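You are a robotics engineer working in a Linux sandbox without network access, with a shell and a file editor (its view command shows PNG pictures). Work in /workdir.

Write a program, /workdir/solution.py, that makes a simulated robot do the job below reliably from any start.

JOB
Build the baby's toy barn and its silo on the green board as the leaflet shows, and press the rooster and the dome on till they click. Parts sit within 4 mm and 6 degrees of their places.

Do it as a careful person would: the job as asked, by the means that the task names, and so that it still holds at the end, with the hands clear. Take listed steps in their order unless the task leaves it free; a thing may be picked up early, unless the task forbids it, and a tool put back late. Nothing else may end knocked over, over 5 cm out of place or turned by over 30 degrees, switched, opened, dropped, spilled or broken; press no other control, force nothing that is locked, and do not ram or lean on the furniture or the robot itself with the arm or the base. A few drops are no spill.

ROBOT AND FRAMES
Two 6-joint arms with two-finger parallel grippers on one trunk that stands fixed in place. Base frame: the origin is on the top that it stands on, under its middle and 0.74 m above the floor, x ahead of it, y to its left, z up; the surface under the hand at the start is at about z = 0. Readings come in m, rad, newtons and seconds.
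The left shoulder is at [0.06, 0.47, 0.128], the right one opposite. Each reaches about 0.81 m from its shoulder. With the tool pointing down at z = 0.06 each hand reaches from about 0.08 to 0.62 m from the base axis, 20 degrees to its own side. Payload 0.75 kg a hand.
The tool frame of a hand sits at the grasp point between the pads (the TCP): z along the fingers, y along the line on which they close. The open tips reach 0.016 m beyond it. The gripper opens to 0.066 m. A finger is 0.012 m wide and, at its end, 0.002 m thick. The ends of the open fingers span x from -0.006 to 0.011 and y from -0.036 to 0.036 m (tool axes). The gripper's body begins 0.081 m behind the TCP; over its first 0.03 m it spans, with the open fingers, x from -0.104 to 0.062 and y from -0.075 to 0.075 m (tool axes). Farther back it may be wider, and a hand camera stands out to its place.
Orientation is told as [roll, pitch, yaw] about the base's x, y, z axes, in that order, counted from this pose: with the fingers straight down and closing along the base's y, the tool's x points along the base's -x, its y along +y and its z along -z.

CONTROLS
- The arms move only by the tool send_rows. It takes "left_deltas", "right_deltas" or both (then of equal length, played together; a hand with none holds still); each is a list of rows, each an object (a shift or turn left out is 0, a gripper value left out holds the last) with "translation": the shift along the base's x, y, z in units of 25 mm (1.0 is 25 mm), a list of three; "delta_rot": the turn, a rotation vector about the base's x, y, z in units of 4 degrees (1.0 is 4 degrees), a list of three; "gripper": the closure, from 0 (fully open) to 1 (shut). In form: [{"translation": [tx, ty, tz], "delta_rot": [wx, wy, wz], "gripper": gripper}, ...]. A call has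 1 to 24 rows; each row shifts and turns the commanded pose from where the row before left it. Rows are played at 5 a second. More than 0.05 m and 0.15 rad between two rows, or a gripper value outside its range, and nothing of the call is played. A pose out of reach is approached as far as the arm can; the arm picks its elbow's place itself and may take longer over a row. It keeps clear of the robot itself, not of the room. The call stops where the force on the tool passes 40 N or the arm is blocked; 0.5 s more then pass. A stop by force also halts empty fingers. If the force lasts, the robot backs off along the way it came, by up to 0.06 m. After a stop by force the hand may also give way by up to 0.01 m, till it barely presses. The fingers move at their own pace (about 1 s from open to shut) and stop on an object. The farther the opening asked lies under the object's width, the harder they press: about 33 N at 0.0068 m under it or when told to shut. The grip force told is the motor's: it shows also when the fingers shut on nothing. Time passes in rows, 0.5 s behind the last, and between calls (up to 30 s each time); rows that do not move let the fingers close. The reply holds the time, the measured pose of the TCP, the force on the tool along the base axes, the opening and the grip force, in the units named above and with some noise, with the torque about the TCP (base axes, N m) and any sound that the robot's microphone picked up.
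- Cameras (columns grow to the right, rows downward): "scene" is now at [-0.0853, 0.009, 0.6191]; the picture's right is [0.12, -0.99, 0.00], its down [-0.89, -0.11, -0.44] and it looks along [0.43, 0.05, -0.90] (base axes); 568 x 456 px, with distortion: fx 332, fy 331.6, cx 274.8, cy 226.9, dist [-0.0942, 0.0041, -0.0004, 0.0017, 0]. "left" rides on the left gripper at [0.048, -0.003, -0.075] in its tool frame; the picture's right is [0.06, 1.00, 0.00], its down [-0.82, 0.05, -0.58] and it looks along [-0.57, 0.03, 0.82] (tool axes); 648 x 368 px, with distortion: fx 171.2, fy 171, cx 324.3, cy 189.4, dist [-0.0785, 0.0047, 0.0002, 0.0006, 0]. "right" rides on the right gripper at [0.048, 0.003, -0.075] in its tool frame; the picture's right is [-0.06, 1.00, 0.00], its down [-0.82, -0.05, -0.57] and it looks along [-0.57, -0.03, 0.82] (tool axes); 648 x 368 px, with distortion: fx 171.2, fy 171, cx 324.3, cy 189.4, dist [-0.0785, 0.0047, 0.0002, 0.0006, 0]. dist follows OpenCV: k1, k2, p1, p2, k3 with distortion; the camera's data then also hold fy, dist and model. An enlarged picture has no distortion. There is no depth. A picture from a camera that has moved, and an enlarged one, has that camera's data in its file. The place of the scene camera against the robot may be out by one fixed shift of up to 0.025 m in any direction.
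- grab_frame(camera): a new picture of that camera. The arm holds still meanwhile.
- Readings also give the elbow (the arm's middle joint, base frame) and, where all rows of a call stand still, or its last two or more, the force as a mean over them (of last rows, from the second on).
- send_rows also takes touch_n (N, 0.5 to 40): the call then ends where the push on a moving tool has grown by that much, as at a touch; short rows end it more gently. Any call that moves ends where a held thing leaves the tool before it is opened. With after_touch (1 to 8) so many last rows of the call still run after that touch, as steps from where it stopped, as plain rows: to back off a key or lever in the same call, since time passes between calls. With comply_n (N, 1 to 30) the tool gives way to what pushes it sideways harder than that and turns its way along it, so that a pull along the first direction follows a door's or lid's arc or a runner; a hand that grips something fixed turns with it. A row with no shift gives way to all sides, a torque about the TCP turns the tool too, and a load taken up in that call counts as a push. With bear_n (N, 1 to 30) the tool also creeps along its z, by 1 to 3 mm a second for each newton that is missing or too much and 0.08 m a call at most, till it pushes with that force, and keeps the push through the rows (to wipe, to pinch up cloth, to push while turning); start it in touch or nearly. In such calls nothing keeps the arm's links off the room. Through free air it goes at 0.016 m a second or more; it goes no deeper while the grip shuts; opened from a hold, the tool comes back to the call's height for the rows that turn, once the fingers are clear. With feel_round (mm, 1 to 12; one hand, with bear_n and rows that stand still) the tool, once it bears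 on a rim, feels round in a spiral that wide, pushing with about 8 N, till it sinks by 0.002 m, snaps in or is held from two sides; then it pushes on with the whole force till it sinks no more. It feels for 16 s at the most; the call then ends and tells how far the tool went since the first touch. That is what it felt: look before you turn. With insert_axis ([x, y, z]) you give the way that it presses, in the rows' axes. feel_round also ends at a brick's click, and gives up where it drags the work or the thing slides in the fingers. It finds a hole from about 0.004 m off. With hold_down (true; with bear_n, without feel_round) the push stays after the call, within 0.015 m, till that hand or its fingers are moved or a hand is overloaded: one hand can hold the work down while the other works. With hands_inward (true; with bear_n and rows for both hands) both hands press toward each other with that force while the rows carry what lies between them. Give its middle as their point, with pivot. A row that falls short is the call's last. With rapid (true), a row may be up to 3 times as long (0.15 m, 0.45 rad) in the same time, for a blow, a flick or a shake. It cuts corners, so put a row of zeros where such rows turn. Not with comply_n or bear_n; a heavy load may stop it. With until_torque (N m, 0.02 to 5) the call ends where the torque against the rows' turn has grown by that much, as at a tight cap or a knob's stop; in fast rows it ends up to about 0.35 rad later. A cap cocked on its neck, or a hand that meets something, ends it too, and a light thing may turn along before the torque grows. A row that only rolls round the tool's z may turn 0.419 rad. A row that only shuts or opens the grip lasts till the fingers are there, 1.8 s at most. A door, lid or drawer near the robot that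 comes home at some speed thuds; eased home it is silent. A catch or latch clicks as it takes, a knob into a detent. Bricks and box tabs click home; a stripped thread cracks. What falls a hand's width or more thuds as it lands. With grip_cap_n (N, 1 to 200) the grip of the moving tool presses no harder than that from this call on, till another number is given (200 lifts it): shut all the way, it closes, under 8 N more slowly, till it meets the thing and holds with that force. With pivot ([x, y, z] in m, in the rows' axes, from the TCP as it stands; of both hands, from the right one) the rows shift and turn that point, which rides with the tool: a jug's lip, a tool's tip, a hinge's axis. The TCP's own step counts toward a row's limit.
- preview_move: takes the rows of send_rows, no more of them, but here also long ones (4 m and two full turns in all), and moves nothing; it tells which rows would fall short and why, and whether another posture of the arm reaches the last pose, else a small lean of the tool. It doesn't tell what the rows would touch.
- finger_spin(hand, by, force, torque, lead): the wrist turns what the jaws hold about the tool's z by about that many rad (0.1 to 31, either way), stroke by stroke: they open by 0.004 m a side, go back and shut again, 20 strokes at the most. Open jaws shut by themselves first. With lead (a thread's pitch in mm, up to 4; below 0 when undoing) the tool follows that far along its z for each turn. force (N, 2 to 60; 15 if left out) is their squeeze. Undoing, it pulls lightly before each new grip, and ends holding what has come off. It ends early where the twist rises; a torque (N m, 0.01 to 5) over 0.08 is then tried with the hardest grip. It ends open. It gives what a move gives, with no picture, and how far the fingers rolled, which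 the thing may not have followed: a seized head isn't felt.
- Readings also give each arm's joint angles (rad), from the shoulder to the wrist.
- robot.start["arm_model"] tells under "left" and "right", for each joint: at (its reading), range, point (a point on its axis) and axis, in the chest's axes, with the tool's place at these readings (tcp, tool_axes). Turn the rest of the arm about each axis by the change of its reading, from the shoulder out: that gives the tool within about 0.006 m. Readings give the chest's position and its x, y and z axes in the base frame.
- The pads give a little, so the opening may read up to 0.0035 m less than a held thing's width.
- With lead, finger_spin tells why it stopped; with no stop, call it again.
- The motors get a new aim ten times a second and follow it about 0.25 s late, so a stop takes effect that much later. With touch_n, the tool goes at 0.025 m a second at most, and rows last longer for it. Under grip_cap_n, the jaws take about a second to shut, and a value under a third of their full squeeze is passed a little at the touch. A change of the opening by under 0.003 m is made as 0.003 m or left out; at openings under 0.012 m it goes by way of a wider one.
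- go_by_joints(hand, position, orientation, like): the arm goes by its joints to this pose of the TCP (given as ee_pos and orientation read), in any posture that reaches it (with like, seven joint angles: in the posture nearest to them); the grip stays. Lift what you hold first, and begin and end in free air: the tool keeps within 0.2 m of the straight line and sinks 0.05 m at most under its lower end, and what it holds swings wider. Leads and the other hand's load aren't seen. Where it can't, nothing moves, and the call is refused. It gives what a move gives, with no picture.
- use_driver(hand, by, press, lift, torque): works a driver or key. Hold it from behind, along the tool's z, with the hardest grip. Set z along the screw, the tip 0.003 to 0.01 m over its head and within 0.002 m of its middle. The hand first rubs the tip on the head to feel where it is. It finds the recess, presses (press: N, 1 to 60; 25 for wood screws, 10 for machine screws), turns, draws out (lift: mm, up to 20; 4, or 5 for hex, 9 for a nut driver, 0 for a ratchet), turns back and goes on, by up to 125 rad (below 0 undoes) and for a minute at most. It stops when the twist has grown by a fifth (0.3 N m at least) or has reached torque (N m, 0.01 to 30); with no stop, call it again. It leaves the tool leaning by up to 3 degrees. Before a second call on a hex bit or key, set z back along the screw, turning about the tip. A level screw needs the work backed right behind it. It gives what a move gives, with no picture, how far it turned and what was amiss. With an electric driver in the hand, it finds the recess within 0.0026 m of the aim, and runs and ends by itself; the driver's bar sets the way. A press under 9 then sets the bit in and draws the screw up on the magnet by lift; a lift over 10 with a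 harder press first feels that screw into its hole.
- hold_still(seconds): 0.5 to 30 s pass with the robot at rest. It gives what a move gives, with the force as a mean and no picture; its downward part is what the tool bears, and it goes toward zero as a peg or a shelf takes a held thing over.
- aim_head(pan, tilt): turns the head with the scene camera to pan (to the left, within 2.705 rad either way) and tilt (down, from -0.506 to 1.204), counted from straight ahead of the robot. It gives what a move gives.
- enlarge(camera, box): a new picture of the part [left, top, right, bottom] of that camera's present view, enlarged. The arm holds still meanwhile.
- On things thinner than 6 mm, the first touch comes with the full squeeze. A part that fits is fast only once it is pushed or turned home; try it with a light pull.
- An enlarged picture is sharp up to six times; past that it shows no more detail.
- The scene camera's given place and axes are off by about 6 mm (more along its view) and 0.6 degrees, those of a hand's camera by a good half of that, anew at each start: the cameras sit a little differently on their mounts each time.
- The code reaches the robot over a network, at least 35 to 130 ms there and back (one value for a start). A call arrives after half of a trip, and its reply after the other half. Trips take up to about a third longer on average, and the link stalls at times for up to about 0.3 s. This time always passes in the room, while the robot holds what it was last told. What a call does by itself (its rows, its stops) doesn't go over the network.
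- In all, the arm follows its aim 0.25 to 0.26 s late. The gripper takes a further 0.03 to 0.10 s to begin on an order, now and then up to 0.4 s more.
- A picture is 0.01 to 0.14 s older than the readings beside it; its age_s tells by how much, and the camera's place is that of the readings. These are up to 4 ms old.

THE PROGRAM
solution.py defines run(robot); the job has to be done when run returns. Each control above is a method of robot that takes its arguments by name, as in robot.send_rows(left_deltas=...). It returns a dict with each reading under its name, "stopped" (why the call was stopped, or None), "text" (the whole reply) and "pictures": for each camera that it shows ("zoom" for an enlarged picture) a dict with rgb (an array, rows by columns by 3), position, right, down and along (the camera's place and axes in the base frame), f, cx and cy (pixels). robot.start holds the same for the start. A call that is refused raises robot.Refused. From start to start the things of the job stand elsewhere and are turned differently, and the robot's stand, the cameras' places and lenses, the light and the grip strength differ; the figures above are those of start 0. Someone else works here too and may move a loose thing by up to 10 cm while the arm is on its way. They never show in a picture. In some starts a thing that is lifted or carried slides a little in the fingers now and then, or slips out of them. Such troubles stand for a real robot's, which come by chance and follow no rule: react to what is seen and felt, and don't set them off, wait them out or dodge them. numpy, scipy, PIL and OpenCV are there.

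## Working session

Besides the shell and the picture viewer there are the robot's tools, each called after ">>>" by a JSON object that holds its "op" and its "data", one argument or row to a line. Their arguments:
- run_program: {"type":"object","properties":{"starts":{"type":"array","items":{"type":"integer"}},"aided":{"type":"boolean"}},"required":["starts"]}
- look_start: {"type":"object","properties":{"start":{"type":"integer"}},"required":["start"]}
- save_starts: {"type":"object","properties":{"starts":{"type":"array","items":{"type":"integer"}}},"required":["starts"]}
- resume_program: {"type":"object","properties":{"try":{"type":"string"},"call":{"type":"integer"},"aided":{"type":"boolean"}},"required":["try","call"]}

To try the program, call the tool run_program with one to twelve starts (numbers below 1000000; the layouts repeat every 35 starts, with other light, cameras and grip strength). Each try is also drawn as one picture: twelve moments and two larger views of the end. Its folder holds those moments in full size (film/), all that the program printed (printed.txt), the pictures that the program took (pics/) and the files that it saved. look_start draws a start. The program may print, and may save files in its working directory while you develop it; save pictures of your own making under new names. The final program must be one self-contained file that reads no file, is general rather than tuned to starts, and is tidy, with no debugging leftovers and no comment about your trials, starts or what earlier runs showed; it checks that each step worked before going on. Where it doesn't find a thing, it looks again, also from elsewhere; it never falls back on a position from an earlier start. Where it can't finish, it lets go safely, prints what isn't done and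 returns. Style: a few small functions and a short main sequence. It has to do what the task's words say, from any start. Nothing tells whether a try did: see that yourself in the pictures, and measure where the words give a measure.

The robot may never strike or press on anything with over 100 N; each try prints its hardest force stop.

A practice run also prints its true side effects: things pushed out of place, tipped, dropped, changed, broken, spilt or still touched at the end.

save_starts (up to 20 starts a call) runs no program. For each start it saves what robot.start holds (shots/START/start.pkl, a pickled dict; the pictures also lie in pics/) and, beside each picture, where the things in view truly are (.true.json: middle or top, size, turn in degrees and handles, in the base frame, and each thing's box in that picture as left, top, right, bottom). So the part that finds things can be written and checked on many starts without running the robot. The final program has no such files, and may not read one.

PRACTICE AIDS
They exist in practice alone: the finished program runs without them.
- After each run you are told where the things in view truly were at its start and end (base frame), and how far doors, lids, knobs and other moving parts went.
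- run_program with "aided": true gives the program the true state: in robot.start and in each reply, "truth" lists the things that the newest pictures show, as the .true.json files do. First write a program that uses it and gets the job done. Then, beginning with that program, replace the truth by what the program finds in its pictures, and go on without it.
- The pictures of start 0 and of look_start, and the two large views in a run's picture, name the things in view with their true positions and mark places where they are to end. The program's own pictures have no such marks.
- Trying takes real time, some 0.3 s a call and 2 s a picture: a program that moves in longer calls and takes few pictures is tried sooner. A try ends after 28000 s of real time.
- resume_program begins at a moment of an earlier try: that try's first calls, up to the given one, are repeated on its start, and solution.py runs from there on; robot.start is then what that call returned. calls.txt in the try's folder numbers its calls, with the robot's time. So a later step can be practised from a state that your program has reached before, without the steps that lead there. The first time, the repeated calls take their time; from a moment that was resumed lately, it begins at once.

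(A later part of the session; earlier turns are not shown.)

>>> {"op": "run_program", "data": {
  "starts": [0,1,2,4],
  "aided": true
}}

```text
start 0: the program ran to its end; ended at 825 s after 716 calls; force stops 0; side effects: none; picture: runs/018_start0/film.png
truly, at the start (base frame, m): barn board middle [0.22, 0.095, 0.065], turned 10.0 degrees; window wall middle [0.383, 0.365, 0.05], turned -58.0 degrees; end wall middle [0.341, 0.339, 0.05], turned -58.0 degrees; end wall middle [0.298, 0.312, 0.05], turned -58.0 degrees; door wall middle [0.256, 0.286, 0.05], turned -58.0 degrees; corner post middle [0.257, 0.564, 0.055], turned -114.0 degrees; corner post middle [0.309, 0.541, 0.055], turned -114.0 degrees; corner post middle [0.36, 0.518, 0.055], turned -114.0 degrees; corner post middle [0.411, 0.495, 0.055], turned -114.0 degrees; barn roof middle [0.406, -0.14, 0.049], turned -81.0 degrees; silo drum middle [0.218, -0.153, 0.024], turned 71.0 degrees; silo drum middle [0.195, -0.387, 0.024], turned -135.0 degrees; rooster vane middle [0.276, -0.419, 0.006], turned -176.0 degrees; silo dome middle [0.442, -0.333, 0.017], turned -119.0 degrees; slotted stand middle [0.32, 0.325, 0.011], turned -58.0 degrees; post holder middle [0.334, 0.53, 0.01], turned -114.0 degrees
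truly, at the end (base frame, m): barn board middle [0.22, 0.095, 0.065], turned 10.0 degrees; window wall middle [0.172, 0.136, 0.064], turned 10.0 degrees; end wall middle [0.111, 0.077, 0.064], turned -80.0 degrees; end wall middle [0.25, 0.101, 0.064], turned -80.0 degrees; door wall middle [0.188, 0.04, 0.064], turned 10.0 degrees; corner post middle [0.103, 0.124, 0.058], turned 10.0 degrees; corner post middle [0.119, 0.029, 0.058], turned 100.0 degrees; corner post middle [0.241, 0.148, 0.058], turned 99.0 degrees; corner post middle [0.258, 0.053, 0.058], turned 10.0 degrees; barn roof middle [0.18, 0.088, 0.149], turned 9.0 degrees; silo drum middle [0.318, 0.112, 0.094], turned -18.0 degrees; silo drum middle [0.319, 0.112, 0.046], turned 112.0 degrees; rooster vane middle [0.178, 0.088, 0.214], turned 10.0 degrees; silo dome middle [0.318, 0.112, 0.135], turned 156.0 degrees; post holder middle [0.33, 0.529, 0.01], turned -114.0 degrees; slotted stand middle [0.32, 0.325, 0.011], turned -58.0 degrees
Mishap: the roof sticks on its way down
Mishap: the dome does not sit in its place
Stopped: neither arm can get at the dome
Not done: ['dome']

start 1: the program ran to its end; ended at 236 s after 177 calls; force stops 0; side effects: none; picture: runs/018_start1/film.png
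truly, at the start (base frame, m): barn board middle [0.304, -0.158, 0.065], turned 171.0 degrees; window wall middle [0.309, 0.152, 0.05], turned -85.0 degrees; end wall middle [0.259, 0.148, 0.05], turned -85.0 degrees; end wall middle [0.209, 0.144, 0.05], turned -85.0 degrees; door wall middle [0.159, 0.139, 0.05], turned -85.0 degrees; corner post middle [0.204, 0.302, 0.055], turned -66.0 degrees; corner post middle [0.256, 0.325, 0.055], turned -66.0 degrees; corner post middle [0.307, 0.347, 0.055], turned -66.0 degrees; corner post middle [0.358, 0.37, 0.055], turned -66.0 degrees; barn roof middle [0.38, -0.392, 0.049], turned -94.0 degrees; silo drum middle [0.22, -0.004, 0.024], turned -130.0 degrees; silo drum middle [0.179, -0.388, 0.024], turned -167.0 degrees; rooster vane middle [0.213, -0.494, 0.006], turned -166.0 degrees; silo dome middle [0.555, -0.472, 0.017], turned 41.0 degrees; slotted stand middle [0.234, 0.146, 0.011], turned -85.0 degrees; farm animals box middle [0.725, -0.57, 0.07], turned -97.0 degrees
truly, at the end (base frame, m): barn board middle [0.304, -0.158, 0.065], turned 171.0 degrees; window wall middle [0.309, 0.152, 0.05], turned -85.0 degrees; end wall middle [0.259, 0.148, 0.05], turned -85.0 degrees; end wall middle [0.209, 0.144, 0.05], turned -85.0 degrees; door wall middle [0.159, 0.139, 0.05], turned -85.0 degrees; corner post middle [0.406, -0.223, 0.058], turned -9.0 degrees; corner post middle [0.255, 0.326, 0.055], turned -67.0 degrees; corner post middle [0.306, 0.348, 0.055], turned -67.0 degrees; corner post middle [0.358, 0.37, 0.055], turned -67.0 degrees; barn roof middle [0.38, -0.392, 0.049], turned -94.0 degrees; silo drum middle [0.22, -0.004, 0.024], turned -130.0 degrees; silo drum middle [0.179, -0.388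, 0.024], turned -167.0 degrees; rooster vane middle [0.213, -0.494, 0.006], turned -166.0 degrees; silo dome middle [0.555, -0.472, 0.017], turned 41.0 degrees
nd): the arm was blocked (upper arm on something outside); the commanded pose is now the measured one
Mishap: the left arm was stopped: stopped in row 8 (left hand): the arm was blocked (upper arm on something outside); the commanded pose is now the measured one
Mishap: the left arm was stopped: stopped in row 3 (left hand): the arm was blocked (upper arm on something outside); the commanded pose is now the measured one
Mishap: the left arm was stopped: stopped in row 3 (left hand): the arm was blocked (upper arm on something outside); the commanded pose is now the measured one
Mishap: the left arm was stopped: stopped in row 4 (left hand): the arm was blocked (upper arm on something outside); the commanded pose is now the measured one
Mishap: the left arm was stopped: stopped in row 3 (left hand): the arm was blocked (upper arm on something outside); the commanded pose is now the measured one
Mishap: the left arm was stopped: stopped in row 3 (left hand): the arm was blocked (upper arm on something outside); the commanded pose is now the measured one
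Mishap: the left arm was stopped: stopped in row 3 (left hand): the arm was blocked (upper arm on something outside); the commanded pose is now the measured one
Mishap: the left arm was stopped: stopped in row 2 (left hand): the arm was blocked (upper arm on something outside); the commanded pose is now the measured one
Mishap: the left arm was stopped: stopped in row 3 (left hand): the arm was blocked (upper arm on something outside); the commanded pose is now the measured one
Mishap: the left arm was stopped: stopped in row 3 (left hand): the arm was blocked (upper arm on something outside); the commanded pose is now the measured one
Mishap: the left arm was stopped: stopped in row 3 (left hand): the arm was blocked (upper arm on something outside); the commanded pose is now the measured one
Stopped: too many mishaps
~~~~^^^^^^^^^^^^^^^
  File "solution.py", line 1282, in travel
    arm.follow(way, 36 * MM, opening)
    ~~~~~~~~~~^^^^^^^^^^^^^^^^^^^^^^^
  File "solution.py", line 786, in follow
    self.send(path[1:] + lag(path[1:], ways) + self.bias, opening)
    ~~~~~~~~~^^^^^^^^^^^^^^^^^^^^^^^^^^^^^^^^^^^^^^^^^^^^^^^^^^^^^
  File "solution.py", line 773, in send
    raise Mishap(f"the {self.name} arm was stopped: {reply['stopped']}")
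<run_path>.Mishap: the left arm was stopped: stopped in row 3 (left hand): the arm was blocked (upper arm on something outside); the commanded pose is now the measured one

start 2: the program ran to its end; ended at 889 s after 859 calls; force stops 3, the hardest at 40 N; side effects: none; picture: runs/018_start2/film.png
truly, at the start (base frame, m): barn board middle [0.263, -0.017, 0.065], turned 179.0 degrees; window wall middle [0.453, 0.163, 0.05], turned -93.0 degrees; end wall middle [0.403, 0.166, 0.05], turned -93.0 degrees; end wall middle [0.353, 0.168, 0.05], turned -93.0 degrees; door wall middle [0.303, 0.171, 0.05], turned -93.0 degrees; corner post middle [0.292, 0.38, 0.055], turned -108.0 degrees; corner post middle [0.345, 0.362, 0.055], turned -108.0 degrees; corner post middle [0.398, 0.345, 0.055], turned -108.0 degrees; corner post middle [0.451, 0.327, 0.055], turned -108.0 degrees; barn roof middle [0.443, -0.378, 0.049], turned -133.0 degrees; silo drum middle [0.195, -0.268, 0.024], turned 41.0 degrees; silo drum middle [0.268, -0.489, 0.024], turned 158.0 degrees; rooster vane middle [0.363, -0.164, 0.006], turned 119.0 degrees; silo dome middle [0.351, -0.579, 0.017], turned -95.0 degrees; slotted stand middle [0.378, 0.167, 0.011], turned -93.0 degrees; post holder middle [0.372, 0.353, 0.01], turned -108.0 degrees
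truly, at the end (base frame, m): barn board middle [0.263, -0.017, 0.065], turned 179.0 degrees; window wall middle [0.303, -0.066, 0.064], turned -1.0 degrees; end wall middle [0.374, -0.019, 0.064], turned -91.0 degrees; end wall middle [0.233, -0.017, 0.064], turned -91.0 degrees; door wall middle [0.304, 0.03, 0.064], turned -1.0 degrees; corner post middle [0.373, -0.067, 0.058], turned 179.0 degrees; corner post middle [0.232, -0.065, 0.058], turned -91.0 degrees; corner post middle [0.234, 0.032, 0.058], turned -1.0 degrees; corner post middle [0.374, 0.029, 0.058], turned -1.0 degrees; barn roof middle [0.303, -0.017, 0.149], turned 179.0 degrees; silo drum middle [0.195, -0.268, 0.024], turned 41.0 degrees; silo drum middle [0.268, -0.489, 0.024], turned 158.0 degrees; rooster vane middle [0.305, -0.017, 0.214], turned 179.0 degrees; silo dome middle [0.351, -0.579, 0.017], turned -95.0 degrees; post holder middle [0.372, 0.353, 0.01], turned -108.0 degrees
Mishap: the left arm was stopped: stopped in row 7 (left hand): the arm was blocked; the commanded pose is now the measured one
Mishap: the right arm was stopped: stopped in row 4 (right hand): the held thing left the tool; the commanded pose is now the measured one
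Mishap: the left arm was stopped: stopped in row 2 (left hand): the force on the tool passed its limit at 40 N (the readings are from after the stop); the commanded pose is now the measured one
Mishap: the left arm was stopped: stopped in row 2 (left hand): the force on the tool passed its limit at 40 N (the readings are from after the stop); the commanded pose is now the measured one
Mishap: the board or the rooster is not where it was
Mishap: the board or the rooster is not where it was
Mishap: the board or the rooster is not where it was
Mishap: the board or the rooster is not where it was
Mishap: the rooster did not click
Mishap: the rooster did not click
Mishap: the rooster did not click
Mishap: the left arm was stopped: stopped in row 2 (left hand): the force on the tool passed its limit at 40 N (the readings are from after the stop); the commanded pose is now the measured one
Mishap: the rooster does not sit in its place
Stopped: too many mishaps
Not done: ['rooster', 'drum', 'drum', 'dome']

start 4: the program ran to its end; ended at 493 s after 603 calls; force stops 0; side effects: barn front is still touched; picture: runs/018_start4/film.png
truly, at the start (base frame, m): barn board middle [0.296, -0.036, 0.065], turned 2.0 degrees; window wall middle [0.278, 0.246, 0.05], turned -65.0 degrees; end wall middle [0.232, 0.225, 0.05], turned -65.0 degrees; end wall middle [0.187, 0.204, 0.05], turned -65.0 degrees; door wall middle [0.142, 0.183, 0.05], turned -65.0 degrees; corner post middle [0.391, 0.412, 0.055], turned -121.0 degrees; corner post middle [0.439, 0.384, 0.055], turned -121.0 degrees; corner post middle [0.488, 0.355, 0.055], turned -121.0 degrees; corner post middle [0.536, 0.327, 0.055], turned -121.0 degrees; barn roof middle [0.37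, -0.239, 0.049], turned -77.0 degrees; silo drum middle [0.2, -0.194, 0.024], turned 22.0 degrees; silo drum middle [0.153, -0.364, 0.024], turned -1.0 degrees; rooster vane middle [0.233, -0.282, 0.006], turned -39.0 degrees; silo dome middle [0.416, -0.443, 0.017], turned -53.0 degrees; slotted stand middle [0.21, 0.214, 0.011], turned -65.0 degrees; post holder middle [0.464, 0.369, 0.01], turned -121.0 degrees
truly, at the end (base frame, m): barn board middle [0.293, -0.038, 0.065], turned 1.0 degrees; window wall middle [0.253, 0.009, 0.064], turned -179.0 degrees; end wall middle [0.183, -0.04, 0.064], turned -89.0 degrees; end wall middle [0.324, -0.036, 0.064], turned -88.0 degrees; door wall middle [0.227, -0.494, 0.331], turned -4.0 degrees; corner post middle [0.184, -0.088, 0.058], turned -178.0 degrees; corner post middle [0.325, -0.085, 0.058], turned -179.0 degrees; corner post middle [0.322, 0.011, 0.058], turned 2.0 degrees; corner post middle [0.182, 0.008, 0.058], turned -179.0 degrees; barn roof middle [0.37, -0.239, 0.049], turned -77.0 degrees; silo drum middle [0.2, -0.194, 0.024], turned 22.0 degrees; silo drum middle [0.153, -0.364, 0.024], turned -1.0 degrees; rooster vane middle [0.233, -0.282, 0.006], turned -39.0 degrees; silo dome middle [0.416, -0.443, 0.017], turned -53.0 degrees; post holder middle [0.462, 0.37, 0.01], turned -121.0 degrees; slotted stand middle [0.21, 0.214, 0.011], turned -65.0 degrees
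Mishap: the door wall sticks on its way down
Mishap: the door wall is not in the hand as it was
Mishap: the door wall is not in the hand as it was
Mishap: the door wall is not in the hand as it was
Mishap: the door wall is not in the hand as it was
Mishap: the door wall is not in the hand as it was
Mishap: the door wall is not in the hand as it was
Mishap: the door wall is not in the hand as it was
Mishap: the door wall is not in the hand as it was
Mishap: the door wall is not in the hand as it was
Mishap: the door wall is not in the hand as it was
Mishap: the door wall is not in the hand as it was
Mishap: the door wall is not in the hand as it was
Stopped: too many mishaps
Not done: ['door wall', 'roof', 'rooster', 'drum', 'drum', 'dome']
```

```bash
cd /workdir; ls dev runs | head -100; wc -l dev/p*.py; nproc; free -g
```

```text
dev:
b6.pkl
bundle.py
cal29.pkl
cal29b.pkl
colstats.py
kin.py
lib.py
mk.sh
mkd.sh
models.py
mont.py
p1_geometry.py
p2_models.py
p3_vision.py
p4_arm.py
p5_plan.py
p6_bench.py
p7_job.py
rp.py
sheet.py
t1.py
t2.py
t3.py
t4.py
t5.py
t6.py
t7.py
t8.py
t9.py
u1.py
u2.py
u3.py
u4.py
u5.py
u6.py
v1.py
v2.py
v3.py
v4.py
v5.py
v6.py
v7.py
x_cal.py
x_debug.py
x_fric.py
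x_press.py
x_pulse.py
x_survey.py

runs:
002_start1
004_start3
005_start3
006_start3
007_start29
008_start29
009_start29
010_start29
011_start29
011_start6
012_start29
013_start29
014_start29
015_start29
016_start29
017_start29
018_start0
018_start1
018_start2
018_start4
  190 dev/p1_geometry.py
  149 dev/p2_models.py
  245 dev/p3_vision.py
  248 dev/p4_arm.py
  237 dev/p5_plan.py
  241 dev/p6_bench.py
  340 dev/p7_job.py
 1650 total
2
               total        used        free      shared  buff/cache   available
Mem:               3           0           3           0           0           3
Swap:              0           0           0
```

```bash
cd /workdir; cat dev/p1_geometry.py dev/p2_models.py
```

```text
"""Builds the toy barn and its silo on the green board, in the leaflet's order.

Every part has an edge model. The models are fitted to the pictures of the head and hand
cameras, which gives the true poses of hands, parts and places; the arms are steered by those.
"""
import itertools
from collections import namedtuple
from operator import attrgetter

import cv2
import numpy as np
from scipy.linalg import block_diag
from scipy.spatial import ConvexHull
from scipy.spatial.transform import Rotation

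MM, DEG = 0.001, np.pi / 180
X, Y, Z = np.eye(3)
RANDOM = np.random.default_rng(0)


# ---------------------------------------------------------------- poses

def unit(v):
    return v / np.maximum(np.linalg.norm(v, axis=-1, keepdims=True), 1e-12)


def pose(place=(0, 0, 0), axes=np.eye(3)):
    T = np.zeros(np.broadcast_shapes(np.shape(place)[:-1], np.shape(axes)[:-2]) + (4, 4))
    T[..., :3, :3], T[..., :3, 3], T[..., 3, 3] = axes, place, 1
    return T


def about(axis, angles):
    """The poses turned by these angles about an axis."""
    cross, angles = np.cross(np.eye(3), axis), np.asarray(angles)[..., None, None]
    return pose(axes=np.eye(3) + np.sin(angles) * cross + (1 - np.cos(angles)) * (cross @ cross))


def turn(rotvec):
    return pose(axes=Rotation.from_rotvec(rotvec).as_matrix())


def inverse(T):
    return np.linalg.inv(T)


def carry(T, points):
    return points @ T[..., :3, :3].swapaxes(-1, -2) + (T[:3, 3] if T.ndim == 2 else T[..., None, :3, 3])


def moved(T, step):
    """T shifted by step[:3] and turned about its own origin by step[3:]."""
    return pose(T[:3, 3] + step[:3], turn(step[3:])[:3, :3] @ T[:3, :3])


def gap(goal, T):
    """The step that moves T to the goal."""
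    return np.r_[goal[:3, 3] - T[:3, 3], Rotation.from_matrix(goal[:3, :3] @ T[:3, :3].T).as_rotvec()]


def raised(T, height):
    return pose(np.multiply.outer(height, Z)) @ T


def heading(T):
    return np.arctan2(T[1, 0], T[0, 0])


def spread(shift, angle):
    """A covariance from the uncertainty of a shift (mm) and of a turn (degrees), each per axis or for all."""
    return np.diag(np.r_[np.broadcast_to(shift, 3) * MM, np.broadcast_to(angle, 3) * DEG] ** 2)


def play(frame, pivot, shift, angle):
    """The covariance of a frame that may shift and turn this much in the axes of a pivot, and about it."""
    axes = pivot[:3, :3]
    lever = np.block([[axes, np.cross(axes.T, frame.place - pivot[:3, 3]).T], [np.zeros((3, 3)), axes]])
    return lever @ spread(shift, angle) @ lever.T


# ---------------------------------------------------------------- shapes (drawn in mm, kept in m)

GREEN, RED, WHITE, GREY, BLUE, YELLOW, WOOD, BLACK = range(8)


def box(low, high):
    return np.array(list(itertools.product(*zip(low, high))), float)


def ring(radius, z, count=12):
    angles = np.arange(count) * 2 * np.pi / count
    return np.c_[radius * np.cos(angles), radius * np.sin(angles), np.full(count, z)]


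class Shape:
    """Points along a thing's edges, each with its two faces' normals, and convex blocks that fill the thing."""

    def __init__(self, spacing=3.0):
        self.spacing = spacing
        self.edges = np.zeros((0, 13))      # point, two normals, two colours, rounding, is it sharp
        self.blocks = []                    # the planes of each block
        self.corners = []                   # the corners of each block

    def add(self, points, first, second, colour, beyond=None, rounding=0.0, sharp=True):
        facts = [colour, colour if beyond is None else beyond, rounding * MM, sharp]
        columns = [points * MM, unit(np.array(first, float)), unit(np.array(second, float)), facts]
        rows = np.hstack([np.broadcast_to(c, (len(points), np.shape(c)[-1])) for c in columns])
        self.edges = np.vstack([self.edges, rows])

    def edge(self, a, b, first, second, colour, spacing=None, **more):
        count = max(2, round(np.linalg.norm(b - a) / (spacing or self.spacing)))
        self.add(a + np.outer((np.arange(count) + 0.5) / count, b - a), first, second, colour, **more)

    def block(self, corners):
        corners = np.array(corners, float) * MM
        hull = ConvexHull(corners)
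        self.blocks.append(np.unique(hull.equations.round(6), axis=0))
        self.corners.append(corners[hull.vertices])

    def prism(self, outline, low, high, colour, axes=np.eye(3), **more):
        """The edges of an anticlockwise outline drawn out from low to high along the last of the axes."""
        outline = np.array(outline, float)
        sides = np.roll(outline, -1, 0) - outline
        normals = unit(np.c_[sides[:, 1], -sides[:, 0]]) @ axes[:2]
        bottom, top = (outline @ axes[:2] + level * axes[2] for level in (low, high))
        for i in range(len(outline)):
            j = (i + 1) % len(outline)
            self.edge(bottom[i], bottom[j], -axes[2], normals[i], colour, **more)
            self.edge(top[i], top[j], axes[2], normals[i], colour, **more)
            if sides[i, 0] * sides[j, 1] > sides[i, 1] * sides[j, 0]:
                self.edge(bottom[j], top[j], normals[i], normals[j], colour, **more)

    def cuboid(self, low, high, colour, **more):
        (a, b, c), (d, e, f) = low, high
        self.prism([(a, b), (d, b), (d, e), (a, e)], c, f, colour, **more)
        self.block(box(low, high))

    def lathe(self, profile, colour, centre=(0, 0, 0), count=60):
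        """A turned shape; the profile lists (radius, height) upward along the outside."""
        profile = np.array(profile, float)
        sides = np.diff(profile, axis=0)
        normals = unit(np.c_[sides[:, 1], -sides[:, 0]])
        half = turn(np.pi / count * Z)[:3, :3]
        for i, normal in enumerate(normals):
            steps = max(1, round(np.linalg.norm(sides[i]) / min(self.spacing, 2)))
            faces = ring(*normal, count)
            for k in range(steps if abs(normal[0]) > 0.01 else 0):
                radius, z = profile[i] + sides[i] * (k + 0.5) / steps
                self.add(ring(radius, z, count) + centre, faces @ half, faces @ half.T, colour, sharp=False)
            if i:
                many = int(np.clip(2 * np.pi * profile[i, 0] / self.spacing, 20, count))
                self.add(ring(*profile[i], many) + centre, ring(*normals[i - 1], many), ring(*normal, many),
                         colour, sharp=normals[i - 1] @ normal < 0.5)

    def paint(self, outline, normal, colour, beyond):
        """The border of a patch of colour; it runs anticlockwise about the face's normal."""
        outline = np.array(outline, float)
        for a, b in zip(outline, np.roll(outline, -1, 0)):
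            out = 0.02 * unit(np.cross(b - a, normal))
            self.edge(a, b, normal - out, normal + out, colour, beyond=beyond)


class Frame:
    """A pose that may ride on another one, with the shape of the thing that is there."""

    def __init__(self, T, parent=None, shape=None, name=""):
        self.T, self.parent, self.shape, self.name = T, parent, shape, name

    @property
    def world(self):
        return self.T if self.parent is None else self.parent.world @ self.T

    @world.setter
    def world(self, T):
        self.T = T if self.parent is None else inverse(self.parent.world) @ T

    @property
    def place(self):
        return self.world[:3, 3]

    def attach(self, parent):
        world, self.parent = self.world, parent
        self.world = world

    @property
    def corners(self):
        return carry(self.world, np.vstack(self.shape.corners))

    def rides_on(self, other):
        return self is other or (self.parent is not None and self.parent.rides_on(other))


# ---------------------------------------------------------------- the toy

ACROSS_Y, ACROSS_X = np.array([X, Z, -Y]), np.array([Y, Z, X])
SOCKETS = [(-110, 48), (-110, -48), (30, 48), (30, -48)]
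BARN, PEG, PEG_TOP = np.array([-40, 0, 0]) * MM, np.array([100, 0, 0]) * MM, 130 * MM


def board_shape():
    shape = Shape(5)
    shape.prism([(-145, -80), (145, -80), (145, 80), (-145, 80)], 2.6, 22, GREEN)
    shape.block(box((-145, -80, 0), (145, 80, 20)))
    for (x, y), (out, along) in itertools.product(SOCKETS, ((X, Y), (Y, X), (-X, Y), (-Y, X))):
        middle = np.array([x, y, 20.6]) + 10.5 * out
        shape.edge(middle - 10.5 * along, middle + 10.5 * along, Z - out, -out, GREEN, spacing=1.5)
    shape.spacing = 2
    shape.lathe([(5, 22), (5, 129), (4, 130), (0, 130)], WOOD, PEG / MM, 24)
    shape.block(np.vstack([ring(5, 22), ring(5, 130)]) + PEG / MM)
    return shape


def post_shape():
    shape, outline = Shape(3), []
    for quarter in range(4):
        spin = turn(quarter * 90 * DEG * Z)
        outline += [spin[:2, :2] @ p for p in [(5.2, -3.55), (5.2, 3.55), (10, 3.55), (10, 10), (3.55, 10)]]
        shape.block(carry(spin, box((3.55, 3.55, 0), (10, 10, 99))))
    shape.block(box((-5.2, -5.2, 0), (5.2, 5.2, 99)))
    shape.prism(outline, 0, 99, WHITE, rounding=1.0)
    return shape


def holder_shape():
    shape = Shape(5)
    shape.cuboid((-35, -110, 0), (35, 110, 19), WOOD)
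    return shape


def wall_shape(half, windows):
    shape = Shape(3)
    shape.prism([(-half, 0), (half, 0), (half, 84), (-half, 84)], -3, 3, RED, ACROSS_Y, rounding=0.8)
    if windows:
        shape.block(box((-half, -3, 0), (half, 3, 84)))
        frames = [(x - 13, x + 13, 35.6, 64.1) for x in windows]
    else:
        doorway = (abs(shape.edges[:, 0]) < 31 * MM) & (shape.edges[:, 2] < MM)
        shape.edges = shape.edges[~doorway]
        for low, high in (((-half, -3, 0), (-25, 3, 84)), ((25, -3, 0), (half, 3, 84)), ((-25, -3, 58), (25, 3, 84))):
            shape.block(box(low, high))
        frames = [(-31.2, 31.2, 0, 64.2)]
    for a, b, low, high in frames:
        outline = np.array([(a, -3.3, low), (b, -3.3, low), (b, -3.3, high), (a, -3.3, high)])
        shape.paint(outline, -Y, WHITE, RED)
        shape.paint(outline * (-1, -1, 1), Y, WHITE, RED)
    shape.edges = shape.edges[(shape.edges[:, 9] == RED) | (shape.edges[:, 2] > MM / 2)]
    return shape


def stand_shape():
    shape = Shape(6)
    shape.cuboid((-70, -97, 0), (70, 97, 8), WOOD)
    for slot, side in itertools.product((-75, -25, 25, 75), (-12, 4)):
        shape.cuboid((-70, slot + side, 8), (70, slot + side + 8, 22), WOOD)
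    return shape


def roof_shape():
    shape = Shape(4)
    gable = [(-64.7, 0), (64.7, 0), (64.7, 6), (42, 42), (0, 60), (-42, 42), (-64.7, 6)]
    shape.prism(gable, -87, 87, GREY, ACROSS_X)
    shape.block([(x, y, z) for x in (-87, 87) for y, z in gable])
    shape.edges[shape.edges[:, 2] < MM / 10, 9:11] = WHITE
    shape.spacing = 2
    shape.cuboid((-15, -15, 50), (15, 15, 86), WHITE, rounding=1.0)
    shape.spacing = 1
    shape.lathe([(2.8, 86), (2.8, 96.4), (2.2, 97), (0, 97)], WOOD, count=24)
    shape.block(np.vstack([ring(2.8, 86, 6), ring(2.8, 97, 6)]))
    return shape


def rooster_shape():
    shape = Shape(1.5)
    body = [(-5.8, 17.2), (5.3, 17.2), (13, 23), (14.4, 30.3), (14.5, 44), (11.3, 46.8), (8, 44), (5.9, 34),
            (-7.3, 33.5), (-11, 44), (-18, 46.7), (-23.5, 42), (-23.7, 33.4)]
    shape.prism(body, -2.5, 2.5, YELLOW, ACROSS_Y, rounding=0.3)
    for piece in ((0, 1, 2, 3, 7, 8), (3, 4, 5, 6, 7), (0, 8, 9, 10, 11, 12)):
        shape.block([(body[i][0], y, body[i][1]) for i in piece for y in (-2.5, 2.5)])
    shape.prism([(14.4, 45.4), (15.2, 49.6), (11.4, 51.5), (6.6, 49.8), (8.4, 45.4)], -2, 2, RED, ACROSS_Y)
    shape.lathe([(9 - 1e-3, 0), (9, 0), (9, 12), (4, 18.5)], YELLOW, count=40)
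    shape.block(np.vstack([ring(9, 0), ring(9, 12), ring(4, 18.5)]))
    return shape


def drum_shape():
    shape = Shape(3)
    shape.lathe([(0, 0), (23.8, 0), (25, 1.2), (25, 46.8), (23.8, 48), (6.6, 48), (5.4, 45)], BLUE)
    for stripe, side in itertools.product((12, 36), (1, -1)):
        shape.add(ring(25.2, stripe + side, 30), ring(1, -0.02 * side, 30), ring(1, 0.02 * side, 30), WHITE, BLUE)
    shape.block(np.vstack([ring(25, 0.5, 16), ring(25, 47.5, 16)]))
    return shape


def dome_shape():
    shape, angles = Shape(3), np.linspace(0, np.pi / 2, 16)
    profile = [(0, 0), (26, 0)] + list(zip(26 * np.cos(angles), 13 + 21 * np.sin(angles)))
    shape.lathe(profile, WHITE, count=90)
    shape.block(np.vstack([ring(*profile[i]) for i in (1, 2, 6, 10, 14)]))
    return shape


def finger_shape(side):
    """One finger in the tool's axes, with its pad at y = 0."""
    shape, mirror = Shape(1.5), np.array([1, side, 1])
    front, back = np.array([7.8, 0, 16]), np.array([-2.1, 0, 16])
    ridge, spine = np.array([2.04, 4.32, -10]), np.array([-3.54, 1, -10])
    for a, b, first, second in ((front, back, Z, -Y),
                                (front + 2 * Y, front + 2 * Y + 2 * ridge, np.cross(ridge, Y), np.cross(X, ridge)),
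                                (back, back + 3 * spine, np.cross(Y, spine), np.cross(spine, X))):
        shape.edge(a * mirror, b * mirror, first * mirror, second * mirror, BLACK)
    tip = [front, back, front + 2 * Y, back + 2 * Y]
    shape.block(np.array(tip + [(22, 5, -45), (22, 29, -45), (-24, 5, -45), (-24, 20, -45)]) * mirror)
    shape.block(box((-26, 5, -81), (30, 42, -40)) * mirror)
    return shape


def leaflet_shape():
    shape = Shape(10)
    slope = np.array([X, [0, 0.454, 0.891], [0, -0.891, 0.454]])
    shape.prism([(-210, 0), (210, 0), (210, 297), (-210, 297)], -1, 0, WHITE, slope)
    shape.block([(x, y, z) for x in (-210, 210) for y, z in ((0, 0), (135, 265), (193, 0))])
    return shape


def fixtures_shape():
    """The camera mast, the feet of the arms and the far end of the table, in the base frame."""
    shape = Shape()
    shape.block(box((670, -900, 0), (900, 900, 150)))
    shape.block(np.vstack([box((-40, -35, 0), (35, 35, 0)), box((-170, -40, 700), (-50, 40, 700))]))
    shape.block(np.vstack([ring(60, 0, 8), ring(50, 30, 8)]))
    for side in (1, -1):
        shape.block(np.vstack([ring(105, 0, 8), ring(75, 80, 8)]) + (60, 470 * side, 0))
    return shape


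SHAPES = {"leaflet": leaflet_shape(), "board": board_shape(), "post": post_shape(), "holder": holder_shape(),
          "stand": stand_shape(), "window wall": wall_shape(64.3, (-25.85, 25.85)),
          "end wall": wall_shape(42.3, (0,)), "door wall": wall_shape(64.3, ()), "roof": roof_shape(),
          "rooster": rooster_shape(), "drum": drum_shape(), "dome": dome_shape()}
```

```bash
cd /workdir; cat dev/p3_vision.py
```

```text
# ---------------------------------------------------------------- pictures

def ramp(value, none, full):
    return np.clip((value - none) / (full - none), 0, 1)


class View:
    """An undistorted picture: what colours it shows where, and the frame of its camera."""

    def __init__(self, picture, camera):
        self.camera, self.rgb = camera, picture["rgb"]
        self.f, self.centre = picture["f"], np.array([picture["cx"], picture["cy"]]) - 0.5
        self.size = np.array(self.rgb.shape[1::-1])
        logs = np.log(cv2.GaussianBlur(self.rgb.astype(np.float32), (0, 0), 0.8) + 6)
        light, red, blue = logs.mean(2), logs[..., 0] - logs[..., 1], logs[..., 2] - logs[..., 1]
        self.tones = np.dstack([light, red, blue])
        plain = ramp(blue, -0.36, -0.24) * ramp(blue, 0.2, 0.1) * ramp(red, 0.26, 0.17) * ramp(red, -0.22, -0.12)
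        self.colours = np.dstack([
            ramp(red, -0.02, -0.16) * ramp(blue, -0.1, -0.22),
            ramp(red, 0.5, 0.75),
            plain * ramp(light, 3.9, 4.3),
            plain * ramp(light, 3.5, 3.85) * ramp(light, 5.0, 4.8) * ramp(blue, -0.24, -0.12),
            ramp(blue, 0.08, 0.2) * ramp(red, -0.06, -0.18),
            ramp(blue, -0.8, -1.0) * ramp(red, 0.6, 0.45) * ramp(red, 0.0, 0.1),
            ramp(blue, -0.3, -0.5) * ramp(red, 0.6, 0.45) * ramp(red, 0.0, 0.12),
            ramp(light, 4.25, 3.95) * ramp(red, 0.6, 0.45)]).astype(np.float32)

    def project(self, points):
        local = carry(inverse(self.camera.world), points)
        depth = np.maximum(local[..., 2:], 1e-3)
        return local[..., :2] / depth * self.f + self.centre, depth[..., 0]

    def covers(self, pixels, margin=4):
        return np.all((pixels > margin) & (pixels < self.size - 1 - margin), axis=-1)

    def point_at(self, pixel, height):
        """Where the ray through a pixel meets a level plane."""
        T = self.camera.world
        ray = T[:3, :3] @ np.r_[(np.array(pixel) - self.centre) / self.f, 1]
        return T[:3, 3] + ray * (height - T[2, 3]) / ray[2]


def hidden(eye, points, frame, margin):
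    """Which points lie behind or in the blocks of a frame, when those are grown by a margin."""
    back = inverse(frame.world)
    eye, points = carry(back, eye), carry(back, points)
    result = np.zeros(len(points), bool)
    for planes in frame.shape.blocks:
        start = planes[:, :3] @ eye + planes[:, 3] - margin
        end = points @ planes[:, :3].T + planes[:, 3] - margin
        crossing = start / np.where(abs(start - end) < 1e-12, 1e-12, start - end)
        enter = np.where((start > 0) & (end <= 0), crossing, 0).max(1)
        leave = np.where((start <= 0) & (end > 0), crossing, 1).min(1)
        result |= (enter < leave) & ~((start > 0) & (end > 0)).any(1) & (start.max() > 0)
    return result


class Trace:
    """The edge points of one thing that a view should show."""

    def __init__(self, view, thing, others):
        self.view, self.thing = view, thing
        T, eye, edges = thing.world, view.camera.place, thing.shape.edges
        rays = unit(edges[:, :3] - carry(inverse(T), eye))
        facing = -np.c_[(edges[:, 3:6] * rays).sum(1), (edges[:, 6:9] * rays).sum(1)]
        outline = (facing > 0).sum(1) == 1
        keep = outline | ((facing.min(1) > 0.12) & (edges[:, 12] > 0))
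        edges, facing, outline = edges[keep], facing[keep], outline[keep]
        first, second = edges[:, 3:6], edges[:, 6:9]
        across = unit(second * abs(facing[:, :1]) + np.where(outline, 1, -1)[:, None] * first * abs(facing[:, 1:]))
        bulge = np.where(outline[:, None], across, unit(first + second))
        inset = (first + second) / (1.001 + (first * second).sum(1, keepdims=True))
        points = carry(T, edges[:, :3] + edges[:, 11:12] * (bulge - inset))
        pixels, depth = view.project(points)
        keep = view.covers(pixels) & (depth > 0.02)
        for other in [thing] + [o for o in others if o is not thing]:
            if keep.any():
                keep[keep] = ~hidden(eye, points[keep], other, (-0.7 if other is thing else 0.5) * MM)
        self.points, self.pixels, self.depth, self.outline = points[keep], pixels[keep], depth[keep], outline[keep]
        self.normals = unit(across[keep] @ T[:3, :3].T @ view.camera.world[:3, :2])
        self.inner, self.outer = edges[keep, 9:11].astype(int).T
        upward = (first - second)[keep] @ T[2, :3]
        self.shading = np.where(~self.outline & (abs(upward) > 0.6), np.sign(upward), 0)

    def motion(self, frame):
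        """How each point's pixel moves with a step of the frame."""
        sign = int(self.thing.rides_on(frame)) - int(self.view.camera.rides_on(frame))
        if not sign:
            return np.zeros((len(self.points), 2, 6))
        axes = self.view.camera.world[:3, :3].T
        slopes = ((self.pixels - self.view.centre) / self.view.f)[:, :, None]
        shift = (axes[:2] - slopes * axes[2]) * (sign * self.view.f / self.depth)[:, None, None]
        return np.concatenate([shift, np.cross((self.points - frame.place)[:, None], shift)], axis=2)

    def agreement(self, pixels, reach, chosen=slice(None)):
        """From 0 to 1: how much the picture at these pixels looks like each point's edge."""
        view, step = self.view, self.normals[chosen] * reach
        (u, v), (s, t) = (np.moveaxis(np.clip(np.rint(p), 0, view.size - 1).astype(int), -1, 0)
                          for p in (pixels - step, pixels + step))
        change = view.tones[v, u] - view.tones[t, s]
        contrast = np.linalg.norm(change, axis=-1)
        inside, outside = view.colours[v, u, self.inner[chosen]], view.colours[t, s, self.outer[chosen]]
        likeness = inside * np.where(self.outline[chosen], 1 - 0.4 * outside, outside)
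        return likeness * contrast / (contrast + 0.12) * (change[..., 0] * self.shading[chosen] >= 0)

    def offsets(self, reach):
        """How far along its normal each point's edge is found (pixels), and how clear it is."""
        steps = np.arange(-reach - 1, reach + 1.01, 0.5)
        line = self.pixels[:, None] + steps[:, None] * self.normals[:, None]
        along = self.normals[:, None, ::-1] * [-1, 1]
        tones = sum(cv2.remap(self.view.tones, (line + k * along).astype(np.float32), None, cv2.INTER_LINEAR,
                              borderMode=cv2.BORDER_REPLICATE) for k in (-1.5, 0, 1.5)) / 3
        slope = np.linalg.norm(np.gradient(np.exp(tones[..., :1] - 4.6) * (1 + tones * [0, 1, 1]), axis=1), axis=-1)
        peak = np.pad((slope[:, 1:-1] > slope[:, :-2]) & (slope[:, 1:-1] >= slope[:, 2:]), ((0, 0), (1, 1)))
        clear = self.agreement(line.swapaxes(0, 1), 2.0).T * peak * (slope > 0.008)
        best = np.clip((clear * np.exp(-0.5 * (steps / reach) ** 2)).argmax(1), 1, len(steps) - 2)
        rows = np.arange(len(best))
        before, here, after = (slope[rows, best + k] for k in (-1, 0, 1))
        fine = np.clip(0.5 * (before - after) / np.minimum(before - 2 * here + after, -1e-9), -1, 1)
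        return steps[best] + 0.5 * fine, clear[rows, best] * (clear[rows, best] > 0.15)


def traces_of(views, things, others):
    traces = [Trace(view, thing, others) for view in views for thing in things]
    return [trace for trace in traces if len(trace.points) >= 4]


def search(views, things, others, frame, prior, rounds=7, tries=300):
    """Moves a frame, within its uncertainty, to where the things' edges agree best with the pictures."""
    traces = [t for t in traces_of(views, things, others) if t.motion(frame).any()]
    if not traces:
        return 0.0
    share = min(1.0, 400 / sum(len(t.points) for t in traces))
    picks = [RANDOM.permutation(len(t.points))[:int(len(t.points) * share) + 1] for t in traces]
    motions = [t.motion(frame)[pick] for t, pick in zip(traces, picks)]
    mean, covariance, weight = np.zeros(6), prior * 1.5, np.linalg.inv(prior)
    for _ in range(rounds):
        steps = np.vstack([mean, RANDOM.multivariate_normal(mean, covariance, tries, method="eigh")])
        scores = []
        for trace, pick, motion in zip(traces, picks, motions):
            shifts = (motion @ steps.T).transpose(2, 0, 1)
            reach = np.clip(0.5 * (shifts * trace.normals[pick]).sum(2).std(0), 1.5, 12)[:, None]
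            scores.append(trace.agreement(trace.pixels[pick] + shifts, reach, pick))
        score = np.hstack(scores).mean(1) - 0.002 * ((steps @ weight) * steps).sum(1)
        best = steps[np.argsort(-score)[:tries // 12]]
        mean, covariance = best.mean(0), 0.75 * np.cov(best.T) + 0.25 * covariance
    if score.max() > 0.12:
        frame.world = moved(frame.world, mean)
    return score.max()


def refine(views, things, others, priors, anchors=None, reaches=(5, 3, 2, 2)):
    """Fits the frames in priors (frame: covariance) to the edges nearby; gives their covariances."""
    frames = list(priors)
    anchors = anchors or {frame: frame.T for frame in frames}
    information = np.zeros((6 * len(frames),) * 2)
    for reach in reaches:
        rows, misses, weights = [np.zeros((0, len(information)))], [[]], [[]]
        for trace in traces_of(views, things, others):
            offsets, clear = trace.offsets(reach)
            rows.append(np.hstack([np.einsum("ni,nij->nj", trace.normals, trace.motion(f)) for f in frames]))
            misses.append(offsets)
            weights.append(clear / (1 + (trace.view.f * 0.3 * MM / trace.depth) ** 2))
        rows, misses, weights = np.vstack(rows), np.concatenate(misses), np.concatenate(weights)
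        belief, pull = np.zeros_like(information), np.zeros(len(information))
        for i, frame in enumerate(frames):
            own = slice(6 * i, 6 * i + 6)
            anchor = anchors[frame] if frame.parent is None else frame.parent.world @ anchors[frame]
            belief[own, own] = np.linalg.inv(priors[frame])
            pull[own] = belief[own, own] @ gap(anchor, frame.world)
        step = np.zeros(len(information))
        for scale in (1.0, 0.6, 0.4, 0.4):
            trust = weights / (1 + ((misses - rows @ step) / (scale * reach)) ** 2) ** 2
            information = rows.T @ (rows * trust[:, None]) + belief
            step = np.linalg.solve(information, rows.T @ (trust * misses) + pull)
        for i, frame in enumerate(frames):
            frame.world = moved(frame.world, step[6 * i:6 * i + 6])
    covariance = np.linalg.inv(information)
    return {frame: covariance[6 * i:6 * i + 6, 6 * i:6 * i + 6] for i, frame in enumerate(frames)}


def support(views, thing, others):
    """The share of a thing's visible edge points that the pictures bear out, and their number."""
    found = [np.zeros(0, bool)]
    for trace in traces_of(views, [thing], others):
        offsets, clear = trace.offsets(3)
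        found.append((clear > 0) & (abs(offsets) < 1 + trace.view.f * 0.4 * MM / trace.depth))
    found = np.concatenate(found)
    return found.sum() / max(len(found), 1), len(found)


def silhouette(view, things, scale=1.0):
    """A mask of where the things lie in a view."""
    mask = np.zeros(np.rint(view.size[::-1] * scale).astype(int), np.uint8)
    for thing in things:
        for corners in thing.shape.corners:
            pixels, depth = view.project(carry(thing.world, corners))
            if depth.min() > 0.02:
                cv2.fillConvexPoly(mask, cv2.convexHull(np.rint((pixels + 0.5) * scale - 0.5).astype(np.int32)), 1)
    return mask


def guesses(view, root, members, colour, rests, known):
    """Poses of a frame on the table at which its members cover a patch of their colour, the likeliest first."""
    patch = view.colours[..., colour] * (1 - cv2.dilate(silhouette(view, known), np.ones((3, 3), np.uint8)))
    _, _, facts, centres = cv2.connectedComponentsWithStats((patch > 0.5).astype(np.uint8))
    root.world = np.eye(4)
    corners = np.vstack([member.corners for member in members])
    middle, size = (corners.min(0) + corners.max(0)) / 2, np.linalg.norm(np.ptp(corners, axis=0))
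    places, found = [], []
    for blob in 1 + np.argsort(-facts[1:, cv2.CC_STAT_AREA])[:40]:
        place = view.point_at(centres[blob], middle[2])
        span = size * view.f / view.project(place)[1]
        if (len(places) == 5 or facts[blob, cv2.CC_STAT_AREA] < (span / 12) ** 2 or not on_table(place)
                or any(np.linalg.norm(place - other) < size / 3 for other in places)):
            continue
        places.append(place)
        scale = min(1.0, 60 / span)
        small = cv2.resize(patch, np.rint(view.size * scale).astype(int), interpolation=cv2.INTER_AREA)
        for rest in rests:
            height = carry(rest, middle)[2]
            centre = view.point_at(centres[blob], height)
            root.world = pose(centre - carry(rest, middle)) @ rest
            mask = silhouette(view, members, scale)
            if mask.sum() > 8:
                score, shift = best_shift(small, mask, int(span * scale / 2))
                found.append((score, pose(view.point_at(centres[blob] + shift / scale, height) - centre) @ root.world))
    return [T for score, T in sorted(found, key=lambda guess: -guess[0]) if score > 0.15]


def best_shift(patch, mask, reach):
    """The shift of a mask by which it covers the patch best and its surroundings least, and how well."""
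    mask, patch = np.pad(mask, reach + 3), np.pad(patch, reach + 3)
    band = cv2.dilate(mask, np.ones((7, 7), np.uint8))
    x, y, w, h = cv2.boundingRect(band)
    kernel = (mask / mask.sum() - 0.8 * (band - mask) / (band - mask).sum())[y:y + h, x:x + w].astype(np.float32)
    scores = cv2.matchTemplate(patch[y - reach:y + h + reach, x - reach:x + w + reach], kernel, cv2.TM_CCORR)
    _, score, _, place = cv2.minMaxLoc(scores)
    return score, np.array(place) - reach


def on_table(place):
    return -0.06 < place[0] < 0.72 and abs(place[1]) < 0.76
```

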